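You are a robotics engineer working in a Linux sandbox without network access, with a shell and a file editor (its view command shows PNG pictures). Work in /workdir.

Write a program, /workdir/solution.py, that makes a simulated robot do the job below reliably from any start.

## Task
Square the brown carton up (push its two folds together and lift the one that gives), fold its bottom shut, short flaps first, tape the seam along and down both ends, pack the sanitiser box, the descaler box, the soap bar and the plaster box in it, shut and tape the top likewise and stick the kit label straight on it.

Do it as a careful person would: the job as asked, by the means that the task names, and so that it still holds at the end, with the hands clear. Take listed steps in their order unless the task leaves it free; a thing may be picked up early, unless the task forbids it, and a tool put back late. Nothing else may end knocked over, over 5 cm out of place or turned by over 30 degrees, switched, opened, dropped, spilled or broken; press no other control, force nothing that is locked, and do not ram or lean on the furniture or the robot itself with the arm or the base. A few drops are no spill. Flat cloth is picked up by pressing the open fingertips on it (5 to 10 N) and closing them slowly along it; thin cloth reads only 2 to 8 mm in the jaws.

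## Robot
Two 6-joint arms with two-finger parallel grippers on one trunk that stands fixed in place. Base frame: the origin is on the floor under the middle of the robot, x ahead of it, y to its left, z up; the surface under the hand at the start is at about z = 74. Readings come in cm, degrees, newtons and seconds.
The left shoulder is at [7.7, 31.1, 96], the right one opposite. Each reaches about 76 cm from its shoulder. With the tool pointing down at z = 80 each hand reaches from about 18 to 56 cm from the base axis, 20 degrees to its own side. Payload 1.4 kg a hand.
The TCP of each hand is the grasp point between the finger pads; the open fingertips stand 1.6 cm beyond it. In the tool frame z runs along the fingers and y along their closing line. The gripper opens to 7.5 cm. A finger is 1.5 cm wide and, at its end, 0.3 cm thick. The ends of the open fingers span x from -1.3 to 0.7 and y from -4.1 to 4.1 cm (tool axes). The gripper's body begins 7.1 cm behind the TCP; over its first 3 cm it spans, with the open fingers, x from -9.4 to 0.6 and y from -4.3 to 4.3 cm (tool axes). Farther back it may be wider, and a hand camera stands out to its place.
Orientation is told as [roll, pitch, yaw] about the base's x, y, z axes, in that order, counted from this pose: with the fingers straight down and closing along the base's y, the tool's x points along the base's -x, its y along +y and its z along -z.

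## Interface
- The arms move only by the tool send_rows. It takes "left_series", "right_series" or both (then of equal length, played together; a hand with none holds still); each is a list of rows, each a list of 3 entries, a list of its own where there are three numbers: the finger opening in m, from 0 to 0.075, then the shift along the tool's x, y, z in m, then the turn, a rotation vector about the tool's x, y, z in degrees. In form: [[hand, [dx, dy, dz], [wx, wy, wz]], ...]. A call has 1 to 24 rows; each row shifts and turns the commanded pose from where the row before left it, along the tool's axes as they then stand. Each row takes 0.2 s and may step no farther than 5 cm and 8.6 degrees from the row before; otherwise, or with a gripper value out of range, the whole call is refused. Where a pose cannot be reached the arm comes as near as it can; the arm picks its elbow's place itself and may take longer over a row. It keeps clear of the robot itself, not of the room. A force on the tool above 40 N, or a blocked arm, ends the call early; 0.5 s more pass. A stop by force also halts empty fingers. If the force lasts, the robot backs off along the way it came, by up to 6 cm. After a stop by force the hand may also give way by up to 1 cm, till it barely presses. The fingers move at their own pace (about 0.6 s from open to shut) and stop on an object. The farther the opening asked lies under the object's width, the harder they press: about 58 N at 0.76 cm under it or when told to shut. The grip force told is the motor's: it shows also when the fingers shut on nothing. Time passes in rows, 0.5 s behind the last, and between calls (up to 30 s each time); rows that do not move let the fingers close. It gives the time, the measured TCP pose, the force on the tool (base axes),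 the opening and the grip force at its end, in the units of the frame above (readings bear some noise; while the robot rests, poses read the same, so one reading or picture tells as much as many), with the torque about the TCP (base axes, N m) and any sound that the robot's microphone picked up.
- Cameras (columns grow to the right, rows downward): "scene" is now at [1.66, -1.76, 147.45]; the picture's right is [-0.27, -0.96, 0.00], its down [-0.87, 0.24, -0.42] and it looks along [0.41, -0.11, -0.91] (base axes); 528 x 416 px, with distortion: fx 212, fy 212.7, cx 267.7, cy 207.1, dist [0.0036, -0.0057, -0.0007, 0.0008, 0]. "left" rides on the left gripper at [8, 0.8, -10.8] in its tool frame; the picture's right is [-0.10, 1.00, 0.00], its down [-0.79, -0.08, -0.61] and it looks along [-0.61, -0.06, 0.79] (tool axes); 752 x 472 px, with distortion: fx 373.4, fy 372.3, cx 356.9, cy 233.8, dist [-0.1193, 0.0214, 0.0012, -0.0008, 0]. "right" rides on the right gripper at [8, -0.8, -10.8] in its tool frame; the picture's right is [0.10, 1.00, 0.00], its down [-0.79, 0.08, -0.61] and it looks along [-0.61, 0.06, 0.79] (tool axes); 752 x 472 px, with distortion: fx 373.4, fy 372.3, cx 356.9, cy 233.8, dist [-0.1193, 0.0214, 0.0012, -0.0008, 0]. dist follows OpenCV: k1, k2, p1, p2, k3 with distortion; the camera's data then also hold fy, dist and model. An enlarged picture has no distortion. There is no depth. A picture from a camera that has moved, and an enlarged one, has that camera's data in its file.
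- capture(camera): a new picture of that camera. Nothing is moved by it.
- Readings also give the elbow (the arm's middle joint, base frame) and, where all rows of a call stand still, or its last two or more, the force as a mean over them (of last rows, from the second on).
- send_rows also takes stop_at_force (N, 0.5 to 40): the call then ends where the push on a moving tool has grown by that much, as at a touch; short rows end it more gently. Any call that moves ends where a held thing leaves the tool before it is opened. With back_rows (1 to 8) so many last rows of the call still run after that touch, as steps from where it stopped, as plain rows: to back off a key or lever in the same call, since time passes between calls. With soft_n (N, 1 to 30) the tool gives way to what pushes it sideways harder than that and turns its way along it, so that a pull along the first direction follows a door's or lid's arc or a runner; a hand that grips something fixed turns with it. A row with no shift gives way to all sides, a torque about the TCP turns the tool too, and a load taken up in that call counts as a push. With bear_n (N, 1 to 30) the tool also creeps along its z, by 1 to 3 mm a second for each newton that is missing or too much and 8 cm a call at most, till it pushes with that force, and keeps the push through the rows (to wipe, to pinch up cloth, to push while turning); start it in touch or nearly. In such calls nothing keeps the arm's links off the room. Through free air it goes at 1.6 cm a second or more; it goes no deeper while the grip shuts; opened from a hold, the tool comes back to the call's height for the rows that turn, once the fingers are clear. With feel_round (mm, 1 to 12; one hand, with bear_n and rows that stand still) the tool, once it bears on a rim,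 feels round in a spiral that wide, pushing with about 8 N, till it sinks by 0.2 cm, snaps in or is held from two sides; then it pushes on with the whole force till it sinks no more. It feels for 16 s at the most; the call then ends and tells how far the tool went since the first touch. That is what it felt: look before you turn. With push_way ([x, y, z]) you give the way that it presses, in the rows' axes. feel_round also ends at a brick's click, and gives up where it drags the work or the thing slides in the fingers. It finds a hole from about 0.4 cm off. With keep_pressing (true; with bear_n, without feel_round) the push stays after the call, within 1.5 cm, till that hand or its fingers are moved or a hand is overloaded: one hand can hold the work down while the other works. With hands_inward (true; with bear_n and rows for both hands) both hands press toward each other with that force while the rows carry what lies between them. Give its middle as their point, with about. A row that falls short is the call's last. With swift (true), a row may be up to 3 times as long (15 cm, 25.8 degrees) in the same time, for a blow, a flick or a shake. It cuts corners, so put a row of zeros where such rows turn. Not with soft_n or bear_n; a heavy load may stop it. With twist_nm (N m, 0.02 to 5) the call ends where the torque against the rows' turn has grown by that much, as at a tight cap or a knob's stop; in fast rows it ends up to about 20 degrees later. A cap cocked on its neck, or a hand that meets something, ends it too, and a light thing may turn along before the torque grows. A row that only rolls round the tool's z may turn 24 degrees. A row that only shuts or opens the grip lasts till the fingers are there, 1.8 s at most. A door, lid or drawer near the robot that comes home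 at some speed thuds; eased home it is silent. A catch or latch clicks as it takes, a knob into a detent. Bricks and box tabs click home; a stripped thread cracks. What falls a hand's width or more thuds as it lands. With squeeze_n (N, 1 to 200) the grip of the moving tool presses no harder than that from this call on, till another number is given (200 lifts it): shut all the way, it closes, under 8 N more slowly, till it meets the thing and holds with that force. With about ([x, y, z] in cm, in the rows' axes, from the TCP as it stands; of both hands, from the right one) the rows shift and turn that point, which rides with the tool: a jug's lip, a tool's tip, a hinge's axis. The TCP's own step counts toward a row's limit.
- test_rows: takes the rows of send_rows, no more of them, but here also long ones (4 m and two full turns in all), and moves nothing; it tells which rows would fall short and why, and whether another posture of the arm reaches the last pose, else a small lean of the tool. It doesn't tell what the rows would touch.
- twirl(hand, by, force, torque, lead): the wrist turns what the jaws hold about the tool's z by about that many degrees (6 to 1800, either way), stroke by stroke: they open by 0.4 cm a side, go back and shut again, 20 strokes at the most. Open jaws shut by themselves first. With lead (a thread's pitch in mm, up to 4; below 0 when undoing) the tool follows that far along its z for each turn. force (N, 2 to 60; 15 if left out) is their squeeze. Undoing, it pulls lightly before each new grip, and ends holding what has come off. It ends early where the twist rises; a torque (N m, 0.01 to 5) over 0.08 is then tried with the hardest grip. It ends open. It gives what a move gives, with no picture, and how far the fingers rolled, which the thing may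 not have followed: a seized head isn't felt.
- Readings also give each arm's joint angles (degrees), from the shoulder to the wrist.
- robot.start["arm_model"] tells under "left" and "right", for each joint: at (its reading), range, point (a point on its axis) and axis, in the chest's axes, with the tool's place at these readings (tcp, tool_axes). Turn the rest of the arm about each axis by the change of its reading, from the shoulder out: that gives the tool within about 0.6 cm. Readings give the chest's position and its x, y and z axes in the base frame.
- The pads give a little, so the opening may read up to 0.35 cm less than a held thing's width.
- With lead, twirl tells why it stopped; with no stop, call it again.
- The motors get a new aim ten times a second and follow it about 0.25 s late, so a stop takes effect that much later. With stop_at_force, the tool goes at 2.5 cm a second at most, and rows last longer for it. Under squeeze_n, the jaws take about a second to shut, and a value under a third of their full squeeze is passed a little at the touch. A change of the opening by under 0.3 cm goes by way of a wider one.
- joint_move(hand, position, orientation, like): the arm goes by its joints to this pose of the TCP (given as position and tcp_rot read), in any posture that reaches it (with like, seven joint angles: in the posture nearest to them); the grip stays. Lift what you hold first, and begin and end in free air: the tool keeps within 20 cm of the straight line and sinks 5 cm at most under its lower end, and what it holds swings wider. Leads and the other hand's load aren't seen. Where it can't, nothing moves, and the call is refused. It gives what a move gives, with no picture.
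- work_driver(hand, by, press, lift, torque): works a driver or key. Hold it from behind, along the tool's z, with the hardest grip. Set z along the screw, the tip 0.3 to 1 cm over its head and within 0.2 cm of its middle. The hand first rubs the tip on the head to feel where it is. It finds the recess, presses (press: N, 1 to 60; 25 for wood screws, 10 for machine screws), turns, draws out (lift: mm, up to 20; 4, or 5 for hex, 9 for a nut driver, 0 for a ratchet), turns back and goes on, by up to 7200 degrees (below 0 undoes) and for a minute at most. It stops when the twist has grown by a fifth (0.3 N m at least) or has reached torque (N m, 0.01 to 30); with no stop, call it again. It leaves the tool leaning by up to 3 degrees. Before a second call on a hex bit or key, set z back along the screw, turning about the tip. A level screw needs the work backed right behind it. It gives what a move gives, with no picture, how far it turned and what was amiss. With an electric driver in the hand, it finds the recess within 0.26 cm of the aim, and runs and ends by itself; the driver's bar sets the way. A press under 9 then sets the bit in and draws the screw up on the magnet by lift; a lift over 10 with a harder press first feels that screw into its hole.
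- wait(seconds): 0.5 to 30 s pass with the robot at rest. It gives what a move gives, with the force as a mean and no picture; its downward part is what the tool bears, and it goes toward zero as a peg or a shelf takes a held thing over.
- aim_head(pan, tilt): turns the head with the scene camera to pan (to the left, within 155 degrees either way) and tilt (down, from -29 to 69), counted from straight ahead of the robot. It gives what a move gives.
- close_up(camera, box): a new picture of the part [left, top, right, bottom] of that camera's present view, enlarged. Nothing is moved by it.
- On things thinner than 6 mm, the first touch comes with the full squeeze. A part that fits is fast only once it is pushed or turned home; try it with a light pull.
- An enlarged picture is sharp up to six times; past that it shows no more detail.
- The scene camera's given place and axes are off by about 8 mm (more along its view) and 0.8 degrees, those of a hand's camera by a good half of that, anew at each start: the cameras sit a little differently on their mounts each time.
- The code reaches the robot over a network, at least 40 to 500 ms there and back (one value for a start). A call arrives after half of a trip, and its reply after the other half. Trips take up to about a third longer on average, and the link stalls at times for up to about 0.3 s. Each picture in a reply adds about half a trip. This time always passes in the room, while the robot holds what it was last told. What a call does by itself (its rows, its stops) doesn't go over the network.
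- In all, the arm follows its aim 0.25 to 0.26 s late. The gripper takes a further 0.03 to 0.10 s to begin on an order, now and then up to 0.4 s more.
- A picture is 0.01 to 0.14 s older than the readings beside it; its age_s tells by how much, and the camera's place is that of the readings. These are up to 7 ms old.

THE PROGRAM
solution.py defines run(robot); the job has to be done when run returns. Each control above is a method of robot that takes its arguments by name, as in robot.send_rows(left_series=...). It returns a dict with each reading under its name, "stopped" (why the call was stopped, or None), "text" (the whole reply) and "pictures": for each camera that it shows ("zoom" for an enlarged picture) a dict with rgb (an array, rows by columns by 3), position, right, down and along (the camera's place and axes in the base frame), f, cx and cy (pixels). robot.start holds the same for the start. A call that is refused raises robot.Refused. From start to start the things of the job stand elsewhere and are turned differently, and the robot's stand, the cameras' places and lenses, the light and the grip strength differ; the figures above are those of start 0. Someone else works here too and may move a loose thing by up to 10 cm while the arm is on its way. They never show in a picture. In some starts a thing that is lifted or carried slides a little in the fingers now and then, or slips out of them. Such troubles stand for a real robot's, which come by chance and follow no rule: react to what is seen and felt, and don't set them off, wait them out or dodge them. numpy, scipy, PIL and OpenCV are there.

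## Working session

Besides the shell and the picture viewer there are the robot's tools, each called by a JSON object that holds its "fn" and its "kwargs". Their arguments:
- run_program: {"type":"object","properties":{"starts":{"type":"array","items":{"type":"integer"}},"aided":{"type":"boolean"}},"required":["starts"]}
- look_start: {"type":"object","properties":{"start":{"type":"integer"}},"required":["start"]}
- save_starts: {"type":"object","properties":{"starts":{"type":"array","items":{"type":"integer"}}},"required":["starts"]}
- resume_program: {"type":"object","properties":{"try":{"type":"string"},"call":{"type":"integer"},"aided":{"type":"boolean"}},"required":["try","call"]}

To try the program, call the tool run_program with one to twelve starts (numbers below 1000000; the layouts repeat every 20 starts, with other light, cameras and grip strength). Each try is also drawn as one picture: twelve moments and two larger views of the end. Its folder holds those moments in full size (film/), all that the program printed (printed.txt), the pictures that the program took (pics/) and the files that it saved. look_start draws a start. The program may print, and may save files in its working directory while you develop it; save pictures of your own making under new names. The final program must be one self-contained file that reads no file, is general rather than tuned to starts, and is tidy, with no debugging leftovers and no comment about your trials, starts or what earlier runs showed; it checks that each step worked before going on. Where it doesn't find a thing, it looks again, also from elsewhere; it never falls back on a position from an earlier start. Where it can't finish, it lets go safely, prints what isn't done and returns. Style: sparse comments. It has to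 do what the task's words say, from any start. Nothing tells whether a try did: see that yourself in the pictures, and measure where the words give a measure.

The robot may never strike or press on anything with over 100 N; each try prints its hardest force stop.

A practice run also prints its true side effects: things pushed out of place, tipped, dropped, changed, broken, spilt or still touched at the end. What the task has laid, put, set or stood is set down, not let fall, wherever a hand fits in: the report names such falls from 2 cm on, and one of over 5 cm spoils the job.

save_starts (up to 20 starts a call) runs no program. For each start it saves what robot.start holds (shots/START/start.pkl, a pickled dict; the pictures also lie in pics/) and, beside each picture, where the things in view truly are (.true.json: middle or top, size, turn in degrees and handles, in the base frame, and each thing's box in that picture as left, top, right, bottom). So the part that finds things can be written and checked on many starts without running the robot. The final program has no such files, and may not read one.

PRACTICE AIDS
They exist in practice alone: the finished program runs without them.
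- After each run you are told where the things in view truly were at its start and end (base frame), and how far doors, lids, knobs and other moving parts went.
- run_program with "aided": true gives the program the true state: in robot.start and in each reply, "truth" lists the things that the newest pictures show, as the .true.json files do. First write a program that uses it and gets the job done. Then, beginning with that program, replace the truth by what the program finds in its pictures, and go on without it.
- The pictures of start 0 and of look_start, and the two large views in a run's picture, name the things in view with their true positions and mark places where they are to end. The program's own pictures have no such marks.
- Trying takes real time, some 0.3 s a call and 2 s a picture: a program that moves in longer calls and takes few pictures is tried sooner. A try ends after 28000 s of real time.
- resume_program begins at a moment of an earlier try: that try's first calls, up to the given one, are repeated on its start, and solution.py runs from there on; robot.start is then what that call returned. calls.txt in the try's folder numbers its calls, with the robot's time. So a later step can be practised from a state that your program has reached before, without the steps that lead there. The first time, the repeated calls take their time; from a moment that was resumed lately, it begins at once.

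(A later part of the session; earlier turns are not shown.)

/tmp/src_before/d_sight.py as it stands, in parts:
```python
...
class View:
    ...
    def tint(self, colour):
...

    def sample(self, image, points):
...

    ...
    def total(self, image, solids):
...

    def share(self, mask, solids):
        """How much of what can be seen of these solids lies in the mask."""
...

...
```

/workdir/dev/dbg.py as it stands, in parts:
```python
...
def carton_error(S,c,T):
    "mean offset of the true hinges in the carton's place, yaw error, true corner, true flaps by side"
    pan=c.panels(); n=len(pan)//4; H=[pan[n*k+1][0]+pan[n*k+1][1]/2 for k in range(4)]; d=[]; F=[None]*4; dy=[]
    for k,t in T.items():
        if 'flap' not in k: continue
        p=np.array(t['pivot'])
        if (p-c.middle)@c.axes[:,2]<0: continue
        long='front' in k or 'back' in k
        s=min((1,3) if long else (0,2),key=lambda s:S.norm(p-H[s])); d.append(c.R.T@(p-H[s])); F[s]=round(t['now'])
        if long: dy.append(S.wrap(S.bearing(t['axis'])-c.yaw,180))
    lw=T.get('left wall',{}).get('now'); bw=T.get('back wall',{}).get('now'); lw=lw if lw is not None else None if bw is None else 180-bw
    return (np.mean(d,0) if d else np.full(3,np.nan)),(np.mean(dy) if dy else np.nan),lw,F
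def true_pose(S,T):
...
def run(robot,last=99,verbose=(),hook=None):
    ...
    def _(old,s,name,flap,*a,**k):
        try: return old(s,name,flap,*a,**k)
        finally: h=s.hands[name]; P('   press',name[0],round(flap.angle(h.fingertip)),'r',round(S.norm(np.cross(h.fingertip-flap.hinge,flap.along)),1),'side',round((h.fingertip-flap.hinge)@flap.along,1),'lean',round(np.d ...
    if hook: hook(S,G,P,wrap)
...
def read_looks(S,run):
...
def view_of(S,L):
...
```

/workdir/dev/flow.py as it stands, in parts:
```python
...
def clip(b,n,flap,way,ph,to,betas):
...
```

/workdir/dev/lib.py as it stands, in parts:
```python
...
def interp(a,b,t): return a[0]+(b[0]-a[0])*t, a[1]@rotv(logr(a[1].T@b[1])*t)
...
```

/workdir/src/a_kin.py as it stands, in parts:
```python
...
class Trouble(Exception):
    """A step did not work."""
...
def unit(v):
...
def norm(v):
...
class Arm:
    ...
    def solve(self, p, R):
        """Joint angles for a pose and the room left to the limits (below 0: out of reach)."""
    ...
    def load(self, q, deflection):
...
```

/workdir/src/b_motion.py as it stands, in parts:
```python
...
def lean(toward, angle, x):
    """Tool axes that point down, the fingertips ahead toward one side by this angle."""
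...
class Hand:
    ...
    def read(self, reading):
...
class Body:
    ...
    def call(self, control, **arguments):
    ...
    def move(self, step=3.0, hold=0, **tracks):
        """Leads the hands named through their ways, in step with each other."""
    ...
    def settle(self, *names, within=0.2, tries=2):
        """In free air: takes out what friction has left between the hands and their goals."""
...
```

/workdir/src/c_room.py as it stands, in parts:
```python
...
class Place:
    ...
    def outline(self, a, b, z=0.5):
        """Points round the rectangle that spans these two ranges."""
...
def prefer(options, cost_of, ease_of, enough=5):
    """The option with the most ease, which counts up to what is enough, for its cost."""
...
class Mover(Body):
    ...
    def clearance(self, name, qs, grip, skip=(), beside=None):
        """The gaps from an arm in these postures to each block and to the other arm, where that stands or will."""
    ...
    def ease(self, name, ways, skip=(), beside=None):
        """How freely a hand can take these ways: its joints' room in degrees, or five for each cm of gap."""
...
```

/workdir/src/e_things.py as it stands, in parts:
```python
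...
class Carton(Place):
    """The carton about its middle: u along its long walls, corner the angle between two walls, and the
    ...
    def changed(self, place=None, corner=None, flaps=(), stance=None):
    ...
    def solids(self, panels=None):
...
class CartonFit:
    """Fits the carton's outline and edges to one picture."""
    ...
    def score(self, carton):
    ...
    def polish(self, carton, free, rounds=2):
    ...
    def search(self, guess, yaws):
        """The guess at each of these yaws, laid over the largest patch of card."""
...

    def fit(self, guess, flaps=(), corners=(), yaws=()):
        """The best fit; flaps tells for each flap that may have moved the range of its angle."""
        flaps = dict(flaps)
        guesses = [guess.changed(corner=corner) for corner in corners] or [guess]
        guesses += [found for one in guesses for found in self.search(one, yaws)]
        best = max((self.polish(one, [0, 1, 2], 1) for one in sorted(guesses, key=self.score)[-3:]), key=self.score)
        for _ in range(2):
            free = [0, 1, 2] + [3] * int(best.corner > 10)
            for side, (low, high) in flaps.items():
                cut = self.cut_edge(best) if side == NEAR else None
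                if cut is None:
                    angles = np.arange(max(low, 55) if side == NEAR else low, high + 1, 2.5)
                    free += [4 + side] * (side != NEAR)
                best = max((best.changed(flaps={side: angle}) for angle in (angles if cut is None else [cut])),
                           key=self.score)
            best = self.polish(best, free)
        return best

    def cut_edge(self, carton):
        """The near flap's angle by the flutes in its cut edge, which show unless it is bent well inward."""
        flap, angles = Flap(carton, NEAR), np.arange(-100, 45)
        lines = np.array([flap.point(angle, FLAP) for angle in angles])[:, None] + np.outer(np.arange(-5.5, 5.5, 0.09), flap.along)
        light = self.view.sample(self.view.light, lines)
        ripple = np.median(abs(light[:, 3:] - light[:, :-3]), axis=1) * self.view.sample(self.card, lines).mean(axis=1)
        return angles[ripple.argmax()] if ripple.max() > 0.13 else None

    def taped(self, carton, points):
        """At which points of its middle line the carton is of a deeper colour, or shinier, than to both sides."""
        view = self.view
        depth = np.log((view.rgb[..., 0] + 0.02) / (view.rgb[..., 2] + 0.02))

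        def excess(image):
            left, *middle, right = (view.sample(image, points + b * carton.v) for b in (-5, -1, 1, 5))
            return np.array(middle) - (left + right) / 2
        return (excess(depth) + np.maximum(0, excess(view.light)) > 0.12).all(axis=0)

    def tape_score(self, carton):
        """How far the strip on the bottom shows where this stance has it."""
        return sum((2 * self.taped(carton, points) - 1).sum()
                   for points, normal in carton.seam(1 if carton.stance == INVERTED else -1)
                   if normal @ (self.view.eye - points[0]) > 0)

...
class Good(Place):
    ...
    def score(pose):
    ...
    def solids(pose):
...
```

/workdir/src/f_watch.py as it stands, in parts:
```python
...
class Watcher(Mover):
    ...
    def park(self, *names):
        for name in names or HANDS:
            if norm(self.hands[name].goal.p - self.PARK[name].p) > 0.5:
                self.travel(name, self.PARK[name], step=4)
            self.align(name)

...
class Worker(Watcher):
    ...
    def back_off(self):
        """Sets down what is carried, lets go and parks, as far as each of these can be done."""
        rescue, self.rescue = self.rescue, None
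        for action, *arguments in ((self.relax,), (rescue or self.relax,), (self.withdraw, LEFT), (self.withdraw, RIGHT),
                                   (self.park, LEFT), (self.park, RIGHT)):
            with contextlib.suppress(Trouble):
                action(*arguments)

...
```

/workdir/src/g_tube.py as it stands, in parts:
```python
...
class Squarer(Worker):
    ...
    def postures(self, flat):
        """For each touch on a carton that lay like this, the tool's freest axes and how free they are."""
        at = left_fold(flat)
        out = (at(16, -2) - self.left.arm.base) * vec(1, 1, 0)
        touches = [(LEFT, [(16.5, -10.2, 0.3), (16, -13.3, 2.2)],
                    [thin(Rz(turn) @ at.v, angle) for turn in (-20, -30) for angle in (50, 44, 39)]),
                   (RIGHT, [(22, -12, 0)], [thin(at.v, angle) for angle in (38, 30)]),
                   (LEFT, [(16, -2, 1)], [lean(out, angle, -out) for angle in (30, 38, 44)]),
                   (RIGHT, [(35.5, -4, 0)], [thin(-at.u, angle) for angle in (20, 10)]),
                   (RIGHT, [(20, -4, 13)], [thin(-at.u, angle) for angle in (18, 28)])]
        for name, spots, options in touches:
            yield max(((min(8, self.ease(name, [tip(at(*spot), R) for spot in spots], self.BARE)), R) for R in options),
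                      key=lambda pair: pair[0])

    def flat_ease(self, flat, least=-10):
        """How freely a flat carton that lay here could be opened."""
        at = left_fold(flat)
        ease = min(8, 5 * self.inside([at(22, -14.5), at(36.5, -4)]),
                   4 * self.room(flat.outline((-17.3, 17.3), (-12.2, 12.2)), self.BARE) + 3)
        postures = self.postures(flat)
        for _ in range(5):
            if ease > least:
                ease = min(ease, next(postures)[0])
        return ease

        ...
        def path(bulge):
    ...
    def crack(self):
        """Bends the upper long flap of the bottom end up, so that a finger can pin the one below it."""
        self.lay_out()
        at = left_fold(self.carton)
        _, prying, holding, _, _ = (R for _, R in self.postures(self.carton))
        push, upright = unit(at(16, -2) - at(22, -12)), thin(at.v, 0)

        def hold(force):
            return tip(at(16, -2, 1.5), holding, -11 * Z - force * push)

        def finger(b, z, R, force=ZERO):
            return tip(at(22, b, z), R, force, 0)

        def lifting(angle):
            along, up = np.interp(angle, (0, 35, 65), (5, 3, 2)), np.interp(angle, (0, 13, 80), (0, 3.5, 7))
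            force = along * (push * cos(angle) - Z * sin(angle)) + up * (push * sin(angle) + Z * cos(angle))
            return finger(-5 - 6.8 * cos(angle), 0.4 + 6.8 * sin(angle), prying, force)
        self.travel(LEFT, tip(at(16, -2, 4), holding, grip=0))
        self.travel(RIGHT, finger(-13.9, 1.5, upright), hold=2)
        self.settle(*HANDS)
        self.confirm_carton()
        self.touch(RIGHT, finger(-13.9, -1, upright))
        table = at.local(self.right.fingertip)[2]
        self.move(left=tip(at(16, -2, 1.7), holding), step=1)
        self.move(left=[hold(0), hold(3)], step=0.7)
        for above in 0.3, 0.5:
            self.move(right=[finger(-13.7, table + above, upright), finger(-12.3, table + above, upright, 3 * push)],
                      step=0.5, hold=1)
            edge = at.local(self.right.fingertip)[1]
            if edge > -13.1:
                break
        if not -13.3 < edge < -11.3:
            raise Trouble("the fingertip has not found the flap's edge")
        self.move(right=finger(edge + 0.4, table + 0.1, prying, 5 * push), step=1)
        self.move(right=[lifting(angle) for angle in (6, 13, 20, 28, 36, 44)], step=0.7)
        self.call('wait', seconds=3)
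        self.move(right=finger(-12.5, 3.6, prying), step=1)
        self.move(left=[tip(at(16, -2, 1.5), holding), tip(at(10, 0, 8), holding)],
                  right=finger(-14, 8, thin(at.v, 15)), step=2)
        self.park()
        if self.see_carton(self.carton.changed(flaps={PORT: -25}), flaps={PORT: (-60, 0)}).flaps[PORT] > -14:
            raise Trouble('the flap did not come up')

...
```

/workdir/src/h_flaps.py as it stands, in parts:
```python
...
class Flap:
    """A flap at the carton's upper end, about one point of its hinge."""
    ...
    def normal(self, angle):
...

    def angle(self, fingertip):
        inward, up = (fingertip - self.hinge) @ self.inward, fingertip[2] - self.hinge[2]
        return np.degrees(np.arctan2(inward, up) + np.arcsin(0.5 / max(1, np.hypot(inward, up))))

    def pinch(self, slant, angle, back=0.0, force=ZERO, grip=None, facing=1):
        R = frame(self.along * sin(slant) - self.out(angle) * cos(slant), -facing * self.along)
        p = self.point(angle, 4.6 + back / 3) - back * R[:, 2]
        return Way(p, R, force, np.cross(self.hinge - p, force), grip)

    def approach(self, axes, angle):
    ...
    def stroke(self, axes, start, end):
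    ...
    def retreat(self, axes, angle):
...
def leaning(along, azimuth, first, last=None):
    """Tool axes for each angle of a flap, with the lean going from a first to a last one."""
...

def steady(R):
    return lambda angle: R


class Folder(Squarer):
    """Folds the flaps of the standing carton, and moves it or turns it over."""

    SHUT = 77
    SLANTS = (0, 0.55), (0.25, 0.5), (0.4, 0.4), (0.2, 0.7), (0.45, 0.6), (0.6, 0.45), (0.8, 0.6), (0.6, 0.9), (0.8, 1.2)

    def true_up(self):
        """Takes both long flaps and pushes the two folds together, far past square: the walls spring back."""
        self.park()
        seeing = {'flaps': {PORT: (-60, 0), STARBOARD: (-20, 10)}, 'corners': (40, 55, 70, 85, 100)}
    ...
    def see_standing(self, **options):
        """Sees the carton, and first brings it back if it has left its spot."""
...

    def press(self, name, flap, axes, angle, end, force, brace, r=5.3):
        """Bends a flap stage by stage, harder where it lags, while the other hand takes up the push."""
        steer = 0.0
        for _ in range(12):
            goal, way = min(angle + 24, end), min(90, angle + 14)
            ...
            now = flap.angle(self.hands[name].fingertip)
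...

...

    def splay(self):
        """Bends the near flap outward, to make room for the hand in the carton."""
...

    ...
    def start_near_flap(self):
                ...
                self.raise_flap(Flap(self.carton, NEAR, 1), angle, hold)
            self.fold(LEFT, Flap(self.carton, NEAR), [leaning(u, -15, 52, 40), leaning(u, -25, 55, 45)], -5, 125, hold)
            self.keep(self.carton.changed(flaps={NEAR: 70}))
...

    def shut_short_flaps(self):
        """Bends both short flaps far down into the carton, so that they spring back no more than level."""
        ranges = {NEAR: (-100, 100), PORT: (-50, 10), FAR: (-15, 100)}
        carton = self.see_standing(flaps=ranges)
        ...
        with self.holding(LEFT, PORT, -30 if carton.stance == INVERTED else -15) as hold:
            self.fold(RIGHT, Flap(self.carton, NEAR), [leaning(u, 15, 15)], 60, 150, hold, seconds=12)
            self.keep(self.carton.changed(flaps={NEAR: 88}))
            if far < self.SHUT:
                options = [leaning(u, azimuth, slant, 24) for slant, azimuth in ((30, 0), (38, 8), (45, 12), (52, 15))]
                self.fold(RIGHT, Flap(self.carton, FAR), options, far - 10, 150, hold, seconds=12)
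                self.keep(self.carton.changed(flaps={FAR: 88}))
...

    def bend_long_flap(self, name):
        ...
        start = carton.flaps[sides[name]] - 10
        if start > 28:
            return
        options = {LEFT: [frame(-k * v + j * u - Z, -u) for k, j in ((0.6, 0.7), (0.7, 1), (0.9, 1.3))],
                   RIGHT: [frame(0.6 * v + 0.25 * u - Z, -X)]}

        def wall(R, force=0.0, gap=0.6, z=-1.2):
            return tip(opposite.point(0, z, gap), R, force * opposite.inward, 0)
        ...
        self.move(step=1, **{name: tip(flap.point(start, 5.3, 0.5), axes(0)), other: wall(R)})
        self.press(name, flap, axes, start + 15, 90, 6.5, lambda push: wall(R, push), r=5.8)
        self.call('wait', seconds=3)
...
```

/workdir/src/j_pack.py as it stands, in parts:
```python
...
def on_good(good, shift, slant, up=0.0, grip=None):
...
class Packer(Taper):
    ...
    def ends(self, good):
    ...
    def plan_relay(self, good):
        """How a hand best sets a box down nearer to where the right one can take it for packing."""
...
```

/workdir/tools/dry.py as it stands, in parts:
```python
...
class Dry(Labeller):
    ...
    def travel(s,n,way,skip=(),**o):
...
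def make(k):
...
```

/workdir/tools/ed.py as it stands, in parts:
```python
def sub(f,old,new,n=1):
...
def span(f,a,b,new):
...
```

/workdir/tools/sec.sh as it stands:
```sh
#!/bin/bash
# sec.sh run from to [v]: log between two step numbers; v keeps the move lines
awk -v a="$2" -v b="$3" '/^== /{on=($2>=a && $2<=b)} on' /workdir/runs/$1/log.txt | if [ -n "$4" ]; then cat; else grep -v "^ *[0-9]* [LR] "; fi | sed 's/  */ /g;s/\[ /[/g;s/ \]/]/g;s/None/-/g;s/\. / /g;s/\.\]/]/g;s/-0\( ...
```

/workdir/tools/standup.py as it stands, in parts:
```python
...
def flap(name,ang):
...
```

```bash
cd /workdir; cat > /tmp/e1.py <<'E'
from ed import *
# stance
sub('e_things','''    def taped(self, carton, points):
        """At which points of its middle line the carton is of a deeper colour, or shinier, than to both sides."""''','''    def taped(self, carton, points, shine=1):
        """At which points of its middle line the carton is of a deeper colour, or shinier, than to both sides."""''')
sub('e_things','excess(depth) + np.maximum(0, excess(view.light)) > 0.12','excess(depth) + shine * np.maximum(0, excess(view.light)) > 0.12')
sub('e_things','(2 * self.taped(carton, points) - 1).sum()','(2 * self.taped(carton, points, 0) - 1).sum()')
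# crack
sub('g_tube','''        out = (at(16, -2) - self.left.arm.base) * vec(1, 1, 0)''','''        out = Rz(-12) @ (at(15.2, -2) - self.left.arm.base) * vec(1, 1, 0)''')
sub('g_tube','(RIGHT, [(22, -12, 0)], [thin','(RIGHT, [(23, -12, 0), (23, -9.4, 5.6)], [thin')
sub('g_tube','(LEFT, [(16, -2, 1)], [lean(out, angle, -out) for','(LEFT, [(15.2, -2, 1)], [lean(out, angle, Rz(45) @ -out) for')
sub('g_tube','at(22, -14.5)','at(23, -14.5)')
sub('g_tube','unit(at(16, -2) - at(22, -12))','unit(at(15.2, -2) - at(23, -12))')
sub('g_tube','at(16, -2, 1.5)','at(15.2, -2, 1.5)',2)
sub('g_tube','at(22, b, z)','at(23, b, z)')
sub('g_tube','at(16, -2, 4)','at(15.2, -2, 4)')
sub('g_tube','at(16, -2, 1.7)','at(15.2, -2, 1.7)')
sub('g_tube','(6, 13, 20, 28, 36, 44)','(6, 13, 20, 28, 36, 43, 50)')
sub('f_watch','''        for name in names or HANDS:
            if norm(self.hands[name].goal.p - self.PARK[name].p) > 0.5:''','''        away = {name: norm(self.hands[name].goal.p - self.PARK[name].p) for name in names or HANDS}
        for name in sorted(away, key=away.get):
            if away[name] > 0.5:''')
sub('f_watch','''(self.withdraw, LEFT), (self.withdraw, RIGHT),
                                   (self.park, LEFT), (self.park, RIGHT)):''','''(self.withdraw, LEFT), (self.withdraw, RIGHT),
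                                   (self.park, RIGHT), (self.park, LEFT), (self.park, RIGHT)):''')
# press
span('h_flaps','    def press(self','    def splay','''    def press(self, name, flap, axes, angle, end, force, brace, radius=lambda angle: 5.3):
        """Bends a flap stage by stage, harder where it lags, while the other hand takes up the push."""
        aside = outward = 0.0
        for _ in range(16):
            goal, way = min(angle + 19, end), min(90, angle + 8)
            point = flap.point(goal, radius(goal) + outward, 0.5) + aside * flap.along
            self.move(step=0.6, **{name: tip(point, axes(goal), force * flap.normal(way)),
                                   OTHER[name]: brace(force * cos(way))})
            now, r, along = flap.polar(self.hands[name].fingertip)
            if r < 2.5:
                raise Trouble('the finger has slid down a flap')
            if now > end - 5 or 138 < now < angle + 1:
                return
            aside = np.clip(0.7 * aside - 0.6 * along, -2, 2)
            outward = np.clip(0.7 * outward + 0.8 * (radius(now) - r), 0, 1.5) * (now < 85)
            if now < min(angle + 7, end):
                force = min(force + 1.2, 12)
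            angle = max(now, angle)
        if angle < end - 20:
            raise Trouble('a flap does not give')

    def fold(self, name, flap, options, start, end, hold, seconds=5, radius=closing):
        axes = prefer(options, lambda axes: 1.5 * options.index(axes),
                      lambda axes: self.ease(name, flap.stroke(axes, start, end), ('carton', 'arm')))
        above, behind = flap.approach(axes, start)
        self.travel(name, above)
        self.go(name, behind, step=2)
        self.settle(name)
        self.go(name, tip(flap.point(start, radius(start), 0.5), axes(start)), step=1)
        self.press(name, flap, axes, start if start < -25 else max(0, start), end, 4.5,
                   lambda push: hold(-push * flap.inward), radius)
        self.call('wait', seconds=seconds)
        self.go(name, flap.retreat(axes, end), step=1.5)

''')
span('h_flaps','    def angle(self, fingertip)','    def pinch','''    def polar(self, fingertip):
        """The flap's angle under a fingertip, and how far from the hinge and along it that lies."""
        inward, up, along = np.array([self.inward, Z, self.along]) @ (fingertip - self.hinge)
        r = np.hypot(inward, up)
        return np.degrees(np.arctan2(inward, up) + np.arcsin(0.5 / max(1, r))), r, along

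''')
sub('h_flaps','''def steady(R):
    return lambda angle: R
''','''def steady(R):
    return lambda angle: R


def closing(angle):
    """How far from its hinge a flap is pressed."""
    return np.interp(angle, (90, 130), (5.3, 4.3))


def plunging(angle):
    """The same for a finger that ends straight down, so as not to skew the walls."""
    return max(4.4, 3.1 / sin(max(angle, 90)))
''')
sub('h_flaps','60, 150, hold, seconds=12)','60, 150, hold, 8, plunging)')
sub('h_flaps','far - 10, 150, hold, seconds=12)','far - 10, 150, hold, 8)')
sub('h_flaps','lambda push: wall(R, push), r=5.8)','lambda push: wall(R, push), lambda angle: 5.8)')
sub('h_flaps','''            self.fold(LEFT, Flap(self.carton, NEAR), [leaning(u, -15, 52, 40), leaning(u, -25, 55, 45)], -5, 125, hold)''','''            options = [leaning(u, -15, 52, 32), leaning(u, -15, 52, 36), leaning(u, -15, 52, 40), leaning(u, -25, 55, 45)]
            self.fold(LEFT, Flap(self.carton, NEAR), options, -5, 130, hold)''')
sub('h_flaps','''        if start > 28:
            return
''','''        if start > 28:
            return
        if name == LEFT and self.attempt > 1:
            self.shut_short_flaps(again=True)
            carton = self.see_standing(flaps=ranges)
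''')
E
PYTHONPATH=tools python /tmp/e1.py; cat tools/ed.py; sed -i "s/round(flap.angle(h.fingertip))/round(flap.polar(h.fingertip)[0])/; s/round((h.fingertip-flap.hinge)@flap.along,1),'lean'/round((h.fingertip-flap.hinge)@flap.along,1),'lean'/" dev/dbg.py
sed -i "s/return (np.mean(d,0) if d else np.full(3,np.nan)),(np.mean(dy) if dy else np.nan),lw,F/return (np.mean(d,0) if d else np.full(3,np.nan)),(round(float(np.mean(dy)),1) if dy else np.nan),lw,F/" dev/dbg.py
```

```text
def sub(f,old,new,n=1):
    f='/workdir/src/'+f+'.py' if '/' not in f else f
    s=open(f).read(); assert s.count(old)==n,(f,old,s.count(old)); open(f,'w').write(s.replace(old,new))
def span(f,a,b,new):
    f='/workdir/src/'+f+'.py' if '/' not in f else f
    s=open(f).read(); i=s.index(a); j=s.index(b,i) if b else len(s); open(f,'w').write(s[:i]+new+s[j:])
```

```bash
cd /workdir; cat > /tmp/e2.py <<'E'
from ed import *
sub('h_flaps','''        if name == LEFT and self.attempt > 1:
            self.shut_short_flaps(again=True)
            carton = self.see_standing(flaps=ranges)
''','')
sub('h_flaps','''        carton = self.see_standing(flaps=ranges)
        u, v, sides = carton.u''','''        if name == LEFT and self.attempt > 1 and self.see_standing(flaps=ranges).flaps[PORT] < 25:
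            self.shut_short_flaps()
        carton = self.see_standing(flaps=ranges)
        u, v, sides = carton.u''')
sub('h_flaps','''ranges = {NEAR: (-100, 100), PORT: (-50, 10), FAR: (-15, 100)}''','''ranges = {NEAR: (-100, 100), PORT: (-50, 30), FAR: (-15, 100)}''')
sub('h_flaps','if far < self.SHUT:','if far < self.SHUT + 7:')
E
PYTHONPATH=tools python /tmp/e2.py
cat > /tmp/t2.py <<'E'
import sys; sys.path.insert(0,'/workdir/tools')
from looks import *
import pickle
out=[]
for k in (20,21,22,23,24,27,29,31,37):
    Ls=dbg.read_looks(S,f'114_start{k}/')
    for L,N in zip(Ls,Ls[1:]):
        c=N['carton']
        if c is None or c.stance not in(INVERTED,UPRIGHT) or L['i'] in(11,13,14,15,16) or L['i']<5 or L['by'] in('confirm','confirm_carton','sight_gun','seek','seam_taped','packed','run_tape','tape') and 0: continue
        if L['carton'] is not None and np.array_equal(L['carton'].values,c.values): continue
        d,dy,lw,F=dbg.carton_error(S,c,L['T'])
        if not norm(d)<1.2: continue
        out.append((k,L,c,F))
pickle.dump(out,open('/tmp/fl.pkl','wb')); print(len(out))
E
python /tmp/t2.py
cat > /tmp/t3.py <<'E'
import sys; sys.path.insert(0,'/workdir/tools')
from looks import *
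import pickle,collections
R=collections.defaultdict(list)
for k,L,c,F in pickle.load(open('/tmp/fl.pkl','rb')):
    v=dbg.view_of(S,L); card=v.tint(CARD)
    for side in (1,2,3):
        if F[side] is None: continue
        flap=Flap(c,side); angles=np.arange(-60,100); h=8.5 if side%2 else 5.5
        lines=np.array([flap.point(a,FLAP) for a in angles])[:,None]+np.outer(np.arange(-h,h,.09),flap.along)
        light=v.sample(v.light,lines); rip=np.median(abs(light[:,3:]-light[:,:-3]),axis=1)*v.sample(card,lines).mean(axis=1)
        cl=v.sample(v.clear,lines).mean()
        R[side,round(F[side]/25)*25].append((k,L['k'],F[side],angles[rip.argmax()],rip.max(),c.flaps[side],cl))
for key in sorted(R):
    r=np.array(R[key]); r=r[r[:,6]>.9]
    if not len(r): continue
    e=r[:,3]-r[:,2]; ok=abs(e)<7; e2=r[:,5]-r[:,2]
    print(key,len(r),'ripple ok',ok.sum(),'err',np.median(e[ok]) if ok.any() else '','peak ok',np.percentile(r[ok,4],[0,50]).round(2).tolist() if ok.any() else '','peak bad',r[~ok,4].max().round(2) if (~ok).any() else '','fit bad',[(int(a),int(b),int(t),int(f)) for a,b,t,_,_,f,_ in r[abs(e2)>10]][:6])
E
python /tmp/t3.py
```

```text
184
(1, -25) 66 ripple ok 66 err 1.0 peak ok [0.15, 0.28] peak bad  fit bad [(20, 52, -20, 52), (21, 52, -20, 52), (22, 56, -19, 52), (23, 56, -23, 52), (24, 55, -22, 52), (29, 52, -20, 52)]
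(1, 0) 31 ripple ok 31 err 1.0 peak ok [0.21, 0.39] peak bad  fit bad [(20, 124, -1, 52), (20, 125, 12, 93), (20, 126, 12, 91), (20, 127, 12, 91), (20, 128, 12, 95), (20, 130, 12, 95)]
(1, 50) 35 ripple ok 35 err 0.0 peak ok [0.07, 0.14] peak bad  fit bad []
(1, 100) 8 ripple ok 0 err  peak ok  peak bad 0.02 fit bad [(22, 68, 90, 42), (22, 70, 90, 41), (22, 73, 90, 42)]
(2, 0) 60 ripple ok 60 err 1.0 peak ok [0.06, 0.22] peak bad  fit bad [(20, 49, -1, 88), (20, 121, 0, 88), (21, 49, 0, 88), (22, 47, 0, 88), (23, 53, 0, 88), (24, 52, 0, 88)]
(2, 25) 3 ripple ok 3 err 1.0 peak ok [0.41, 0.43] peak bad  fit bad [(22, 51, 30, 88)]
(2, 75) 19 ripple ok 17 err 0.0 peak ok [0.06, 0.16] peak bad 0.02 fit bad []
(2, 100) 78 ripple ok 57 err 0.0 peak ok [0.03, 0.1] peak bad 0.03 fit bad []
(3, 0) 142 ripple ok 141 err 0.0 peak ok [0.17, 0.33] peak bad 0.02 fit bad [(20, 55, 0, 52), (20, 127, 1, 52), (22, 59, 0, 52), (23, 59, 0, 52), (24, 58, 0, 52), (29, 55, 0, 52)]
(3, 50) 21 ripple ok 21 err 0.0 peak ok [0.13, 0.23] peak bad  fit bad []
(3, 100) 8 ripple ok 0 err  peak ok  peak bad 0.02 fit bad []
```

```bash
cd /workdir; cat > /tmp/e3.py <<'E'
from ed import *
span('e_things','    def fit(self, guess','    def taped','''    def fit(self, guess, flaps=(), corners=(), yaws=()):
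        """The best fit; flaps names those that may have moved."""
        guesses = [guess.changed(corner=corner) for corner in corners] or [guess]
        guesses += [found for one in guesses for found in self.search(one, yaws)]
        best = max((self.polish(one, [0, 1, 2], 1) for one in sorted(guesses, key=self.score)[-3:]), key=self.score)
        lying = best.stance == LYING
        for _ in range(2):
            for side in flaps:
                best = best.changed(flaps={side: self.flap_angle(best, side)})
            best = self.polish(best, [0, 1, 2] + [3] * int(best.corner > 10) + [4 + side for side in flaps if lying])
        return best

    def flap_angle(self, carton, side):
        """By the flutes in the flap's cut edge, which show unless it is about shut, and else by its outline."""
        if carton.stance == LYING:
            angles = np.arange(-60, 1, 2.5)
        else:
            flap, angles = Flap(carton, side), np.arange(-100, 45) if side == NEAR else np.arange(-60, 100)
            along = np.outer(np.arange(-5.5, 5.5, 0.09), flap.along)
            lines = np.array([flap.point(angle, FLAP) for angle in angles])[:, None] + along
            light, card = (self.view.sample(image, lines) for image in (self.view.light, self.card))
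            ripple = np.median(abs(light[:, 3:] - light[:, :-3]), axis=1) * card.mean(axis=1)
            if ripple.max() > (0.13 if side == NEAR else 0.055):
                return angles[ripple.argmax()]
            angles = np.arange(55, 101, 2.5) if side == NEAR else np.arange(-50, 91, 5)
        return max(angles, key=lambda angle: self.score(carton.changed(flaps={side: angle})) + 10 * (angle > 82 and side != NEAR))

''')
import re
for f in 'g_tube','h_flaps','i_tape':
    p=f'/workdir/src/{f}.py'; s=open(p).read()
    def rep(m):
        keys=re.findall(r'(NEAR|PORT|FAR|STARBOARD): \(',m.group(0)); return '['+', '.join(keys)+']'
    s=re.sub(r'\{(?:(?:NEAR|PORT|FAR|STARBOARD): \(-?\d+, -?\d+\)(?:, )?)+\}',rep,s); s=s.replace('ranges','loose'); open(p,'w').write(s)
E
PYTHONPATH=tools python /tmp/e3.py; grep -n "loose\b\|flaps=\[\|'flaps'" src/[g-k]*.py | cut -c1-150
cat > /tmp/t4.py <<'E'
import sys; sys.path.insert(0,'/workdir/tools')
from looks import *
import pickle,collections,time
D=[d for d in pickle.load(open('/tmp/fl.pkl','rb')) if d[1]['by'] not in('confirm_carton','confirm')]; E=collections.defaultdict(list); t0=time.time()
for k,L,c,F in D[int(sys.argv[1])::2]:
    v=dbg.view_of(S,L); fit=CartonFit(v)
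    if min(v.share(v.clear*0+1,c.solids()),v.total(v.clear,c.solids())/v.total(v.clear*0+1,c.solids()))<.97: continue
    for side in range(4):
        if F[side] is None: continue
        a=fit.flap_angle(c,side); E[side].append(a-F[side])
        if abs(a-F[side])>8: print(k,L['k'],L['step'],side,F,a)
print({s:(len(e),np.percentile(e,[5,50,95]).round().tolist()) for s,e in E.items()},time.time()-t0)
E
python /tmp/t4.py 0 & python /tmp/t4.py 1; wait
```

```text
src/g_tube.py:175:        if self.see_carton(self.carton.changed(flaps={PORT: -25}), flaps=[PORT]).flaps[PORT] > -14:
src/g_tube.py:181:        seeing = {'flaps': [PORT], 'corners': (3.5, 25, 50, 70, 90)}
src/g_tube.py:238:        tube = self.see_carton(*guesses, flaps=[PORT])
src/g_tube.py:276:        if self.see_carton(standing, tube, flaps=[PORT]).stance != INVERTED:
src/h_flaps.py:73:        seeing = {'flaps': [PORT, STARBOARD], 'corners': (40, 55, 70, 85, 100)}
src/h_flaps.py:275:        loose = [NEAR, FAR]
src/h_flaps.py:276:        carton = self.see_standing(flaps=loose)
src/h_flaps.py:287:        if self.see_carton(flaps=loose).flaps[NEAR] > -55:
src/h_flaps.py:312:        loose = [NEAR, PORT, FAR]
src/h_flaps.py:313:        carton = self.see_standing(flaps=loose)
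src/h_flaps.py:323:        if self.see_carton(flaps=loose).flaps[NEAR] < 30:
src/h_flaps.py:328:        loose = [NEAR, PORT, FAR]
src/h_flaps.py:329:        carton = self.see_standing(flaps=loose)
src/h_flaps.py:338:        if min(self.see_carton(flaps=loose).flaps[[NEAR, FAR]]) < self.SHUT:
src/h_flaps.py:343:        other, loose = OTHER[name], [PORT, STARBOARD]
src/h_flaps.py:344:        if name == LEFT and self.attempt > 1 and self.see_standing(flaps=loose).flaps[PORT] < 25:
src/h_flaps.py:346:        carton = self.see_standing(flaps=loose)
src/h_flaps.py:371:        if self.see_carton(flaps=loose).flaps[sides[name]] < 38:
src/i_tape.py:202:        loose = [PORT, STARBOARD]
src/i_tape.py:203:        self.see_standing(flaps=loose)
src/i_tape.py:210:        if min(self.see_carton(flaps=loose).flaps[[PORT, STARBOARD]]) < 75 or not self.seam_taped():
22 70 tape 0 [90, 90, 90, 89] 77.5
29 60 tape 0 [87, 50, 87, 51] 72.5
{0: (62, [-6.0, -1.0, 3.0]), 1: (53, [-1.0, 1.0, 2.0]), 2: (63, [-3.0, 1.0, 2.0]), 3: (63, [-2.0, 0.0, 1.0])} 4.877183675765991
22 68 tape 0 [90, 90, 90, 89] 77.5
22 73 tape 0 [90, 90, 90, 89] 77.5
29 56 bend_long_flap 0 [87, 50, 87, 51] 72.5
29 64 tape 0 [90, 90, 90, 90] 100.0
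{0: (64, [-8.0, -1.0, 3.0]), 1: (57, [-5.0, 1.0, 2.0]), 2: (64, [-3.0, 1.0, 2.0]), 3: (64, [-2.0, 0.0, 1.0])} 5.319383382797241
```

```bash
cd /workdir; cat > /tmp/t5.py <<'E'
import sys; sys.path.insert(0,'/workdir/tools')
from looks import *
for k in map(int,sys.argv[1:]):
    Ls=[L for L in dbg.read_looks(S,f'114_start{k}/') if L['i']==11 and L['by']=='turn_over']
    for L in Ls[:3]:
        fit=CartonFit(dbg.view_of(S,L)); c=L['carton']
        fits=[fit.fit(Carton(st,(*c.values[:3],90,*[90*(st==INVERTED)]*4)),yaws=[c.yaw]) for st in (INVERTED,UPRIGHT,FACING,AVERTED)]
        print(k,L['k'],dbg.true_pose(S,L['T'])[-16:],[(round(fit.score(f)),int(fit.tape_score(f))) for f in fits],fit.flap_angle(fits[1],NEAR))
E
python /tmp/t5.py 20 22 23 24 & python /tmp/t5.py 29 31 37; wait
```

```text
(no output)
```

```bash
cd /workdir; tools/sec.sh 114_start20 13 16 | grep -v settle | cut -c1-150 | head -60
```

```text
== 13 pack sanitiser box call 392 t 852
 see#73 upr [44 -18 -28 92 -74 0 1 0] m=0.96 err [-0.5 -0.1 0.1] -0.1 88.8 [-71, 0, -1, 1]
 sanitiser box#74 [44.5 17.4] 85 err [-0.1 -0.1] 0
 plaster box#75 [35.6 5.7] 90 err [-0.1 0] 0
!! pack, try 1: the plaster box has been moved
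 see#77 upr [44 -18 -28 92 -74 0 1 0] m=0.96 err [-0.5 -0.1 0.1] -0.2 88.8 [-71, 0, -1, 1]
 sanitiser box#78 [44.5 17.4] 85 err [-0.1 -0.1] 0
 plaster box#79 [35.6 5.7] 90 err [-0.1 0] 0
 relay r [37 -34] -60 0 (0, 0)
 sanitiser box#81 [44.5 17.3] 85 err [-0.1 0] 0
 descaler box#82 [44 5.3] 90 err [-0.1 0] 0
 relay l [35.6 5.7] 270 0.8 (0, 10)
 sanitiser box#84 [44.5 17.4] 85 err [-0.1 -0.1] 0
 descaler box#85 [35.4 6.1] 90 err [-0.1 -0.1] 0
 relay r [34 -46] 270 0 (0, 10)
 sanitiser box#87 [44.5 17.4] 85 err [-0.1 -0.1] 0
 soap bar#88 [36.1 17.7] 85 err [-0.1 0] 0
 relay l [35.6 5.7] 270 0.8 (0, 10)
 sanitiser box#90 [44.6 17.3] 85 err [-0.2 0] 0
 soap bar#91 [35.1 6.1] 91 err [-0.1 0] 0
!! pack, try 2: the soap bar has been moved
 see#93 upr [44 -18 -28 92 -74 0 1 0] m=0.96 err [-0.5 -0.1 0.1] -0.2 88.8 [-71, 0, -1, 1]
 sanitiser box#94 [44.6 17.3] 85 err [-0.2 0] 0
 soap bar#95 [35.1 6.1] 91 err [-0.1 0] 0
!! pack, try 3: the soap bar has been moved
GAVE UP 'pack' failed 3 times
== 14 pack descaler box call 512 t 1065
 see#97 upr [44 -18 -28 92 -74 0 1 0] m=0.96 err [-0.5 -0.1 0.1] -0.2 88.8 [-71, 0, -1, 1]
 descaler box#98 [34 -46.6] 88 err [-0.1 0.3] 0
 see#101 upr [44 -18 -28 90 -74 0 1 0] m=0.96 err [-0.5 0 0.1] 0.0 88.8 [-71, 0, -1, 1]
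 packed#102 True descaler[2 -3.4 2.2] -1 t5
== 15 pack soap bar call 541 t 1110
 see#103 upr [44 -18 -28 90 -74 0 1 0] m=0.96 err [-0.5 0 0.1] -0.0 88.8 [-71, 0, -1, 1]
 soap bar#104 [35.1 6.1] 91 err [-0.1 0] 0
 see#107 upr [44 -18 -28 90 -74 0 1 0] m=0.96 err [-0.5 -0.1 0.1] -0.2 88.8 [-71, 1, -1, 1]
 packed#108 True descaler[2.4 -3.3 2.2] -2 t5 soap[-5.4 -2.6 2.1] -2 t1
== 16 pack plaster box call 573 t 1165
 see#109 upr [44 -18 -29 91 -74 0 1 0] m=0.96 err [-0.5 -0.1 0.1] -0.1 88.8 [-71, 1, -1, 1]
 plaster box#110 [37.4 -34.4] 118 err [-0.2 0.2] 0
 see#113 upr [44 -18 -29 91 -74 0 1 0] m=0.95 err [-0.5 0 0.1] 0.1 88.8 [-71, 1, -1, 1]
 packed#114 True descaler[2.5 -3.3 2.2] -1 t5 soap[-5.4 -2.9 2.1] 0 t1 plaster[-6.8 3 2.3] 1 t1
```

```bash
cd /workdir; sed -i "s/ and L\['by'\]=='turn_over'//" /tmp/t5.py; sed -i "s/for L in Ls\[:3\]:/for L in Ls[0:5:2]:/" /tmp/t5.py; python /tmp/t5.py 20 22 23 24 & python /tmp/t5.py 29 31 37; wait
cat > /tmp/t6.py <<'E'
import sys; sys.path.insert(0,'/workdir/tools')
from dry import *
st=[v for v in pickle.load(open('/workdir/runs/114_start20/states.pkl','rb')).values() if v[0]==13][0][2]
s=make(0); s.__dict__.update(st)
print({k:(g.o[:2],round(g.yaw)) for k,g in s.goods.items()},s.label.o,s.label.yaw,s.things['leaflet'][0].centre)
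g=s.goods['sanitiser box']
keys=[k for k,b in s.things.items() if k not in('table','arm',g.name) for _ in b]
for end in s.ends(g):
  for sl in range(-40,41,10):
    ways=[on_good(end,0,sl,up,7) for up in (0,7)]; qs,rooms=zip(*[s.left.arm.solve(w.p,w.R) for w in ways]); c=s.clearance(LEFT,qs,7,('table','arm',g.name))
    print(round(end.yaw),sl,np.round(rooms),keys[c.argmin()],c.min().round(1))
print(s.plan_relay(g))
E
python /tmp/t6.py; python tools/looks.py 114_start20/ 2 76b 150b
```

```text
29 66  up[-0. -0. -1.] [(329, 23), (308, -4), (320, 4), (298, 3)] 55.0
29 68  up[-0.  0.  1.] [(417, -23), (394, 4), (410, -4), (379, -17)] -2
29 70 [ 0.9 -0.5 -0. ] [(336, -3), (334, 4), (369, -4), (339, 23)] 55.0
31 78  up[-0. -0. -1.] [(329, 23), (303, -4), (311, 4), (292, 5)] 57.5
31 80 -27 up[0. 0. 1.] [(405, -23), (394, 4), (413, -4), (382, -13)] -1
31 82  up[-0.  0. -1.] [(316, 23), (294, -4), (295, 4), (274, 3)] 55.0
37 64  up[-0.  0. -1.] [(321, 23), (303, -4), (314, 4), (293, 3)] 55.0
37 66 -28 up[0. 0. 1.] [(408, -21), (389, 4), (401, -4), (365, -13)] -1
37 68 [ 0.9 -0.5 -0. ] [(319, 1), (323, 4), (352, -4), (322, 23)] 85.0
20 66  up[-0. -0. -1.] [(322, 23), (305, -4), (312, 4), (287, 3)] 55.0
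20 68 -27 up[0. 0. 1.] [(412, -23), (401, 4), (421, -4), (386, -13)] -2
22 77  up[-0. -0. -1.] [(317, 23), (303, -4), (310, 4), (284, 3)] 55.0
22 79 -28 up[0. 0. 1.] [(401, -23), (385, 4), (410, -4), (375, -13)] -2
22 81 [ 0.8 -0.6 -0. ] [(333, 1), (333, 4), (376, -4), (353, 23)] 57.5
23 70  up[-0.  0. -1.] [(308, 23), (288, -4), (305, 4), (279, 3)] 55.0
23 72  up[-0.  0.  1.] [(389, -23), (368, 4), (381, -4), (350, -15)] 1
23 74 [ 0.9 -0.5 -0. ] [(317, 1), (319, 4), (349, -4), (319, 23)] 85.0
24 75  up[-0. -0. -1.] [(412, -11), (325, -4), (398, 4), (362, -23)] 57.5
24 77  up[-0.  0.  1.] [(407, -23), (385, 4), (408, -4), (375, -19)] -1
24 79 [ 0.9 -0.5 -0. ] [(361, -3), (361, -4), (401, -4), (367, -3)] 55.0
{'sanitiser box': (array([44.5, 17.3]), 85), 'descaler box': (array([44. ,  5.3]), 90), 'soap bar': (array([36.1, 17.7]), 85), 'plaster box': (array([35.6,  5.7]), 90)} [56.9 12.  74. ] 159.21797946926733 [ 82.1 -29.7  86. ]
85 -40 [36. 34.] feeder -0.7
85 -30 [32. 32.] feeder -0.7
85 -20 [28. 28.] feeder -0.8
85 -10 [25. 25.] feeder -0.9
85 0 [21. 21.] feeder -1.0
85 10 [17. 17.] feeder -1.2
85 20 [12. 12.] feeder -1.3
85 30 [6. 6.] feeder -1.4
85 40 [-0. -0.] feeder -1.5
265 -40 [10.  1.] feeder -3.1
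265 -30 [20.  9.] feeder -2.3
265 -20 [27. 16.] feeder -2.2
265 -10 [33. 21.] feeder -2.0
265 0 [38. 26.] feeder -1.4
265 10 [41. 29.] feeder -1.1
265 20 [40. 31.] feeder -1.0
265 30 [36. 33.] feeder -0.9
265 40 [32. 32.] feeder -0.9
(-inf, None)
```

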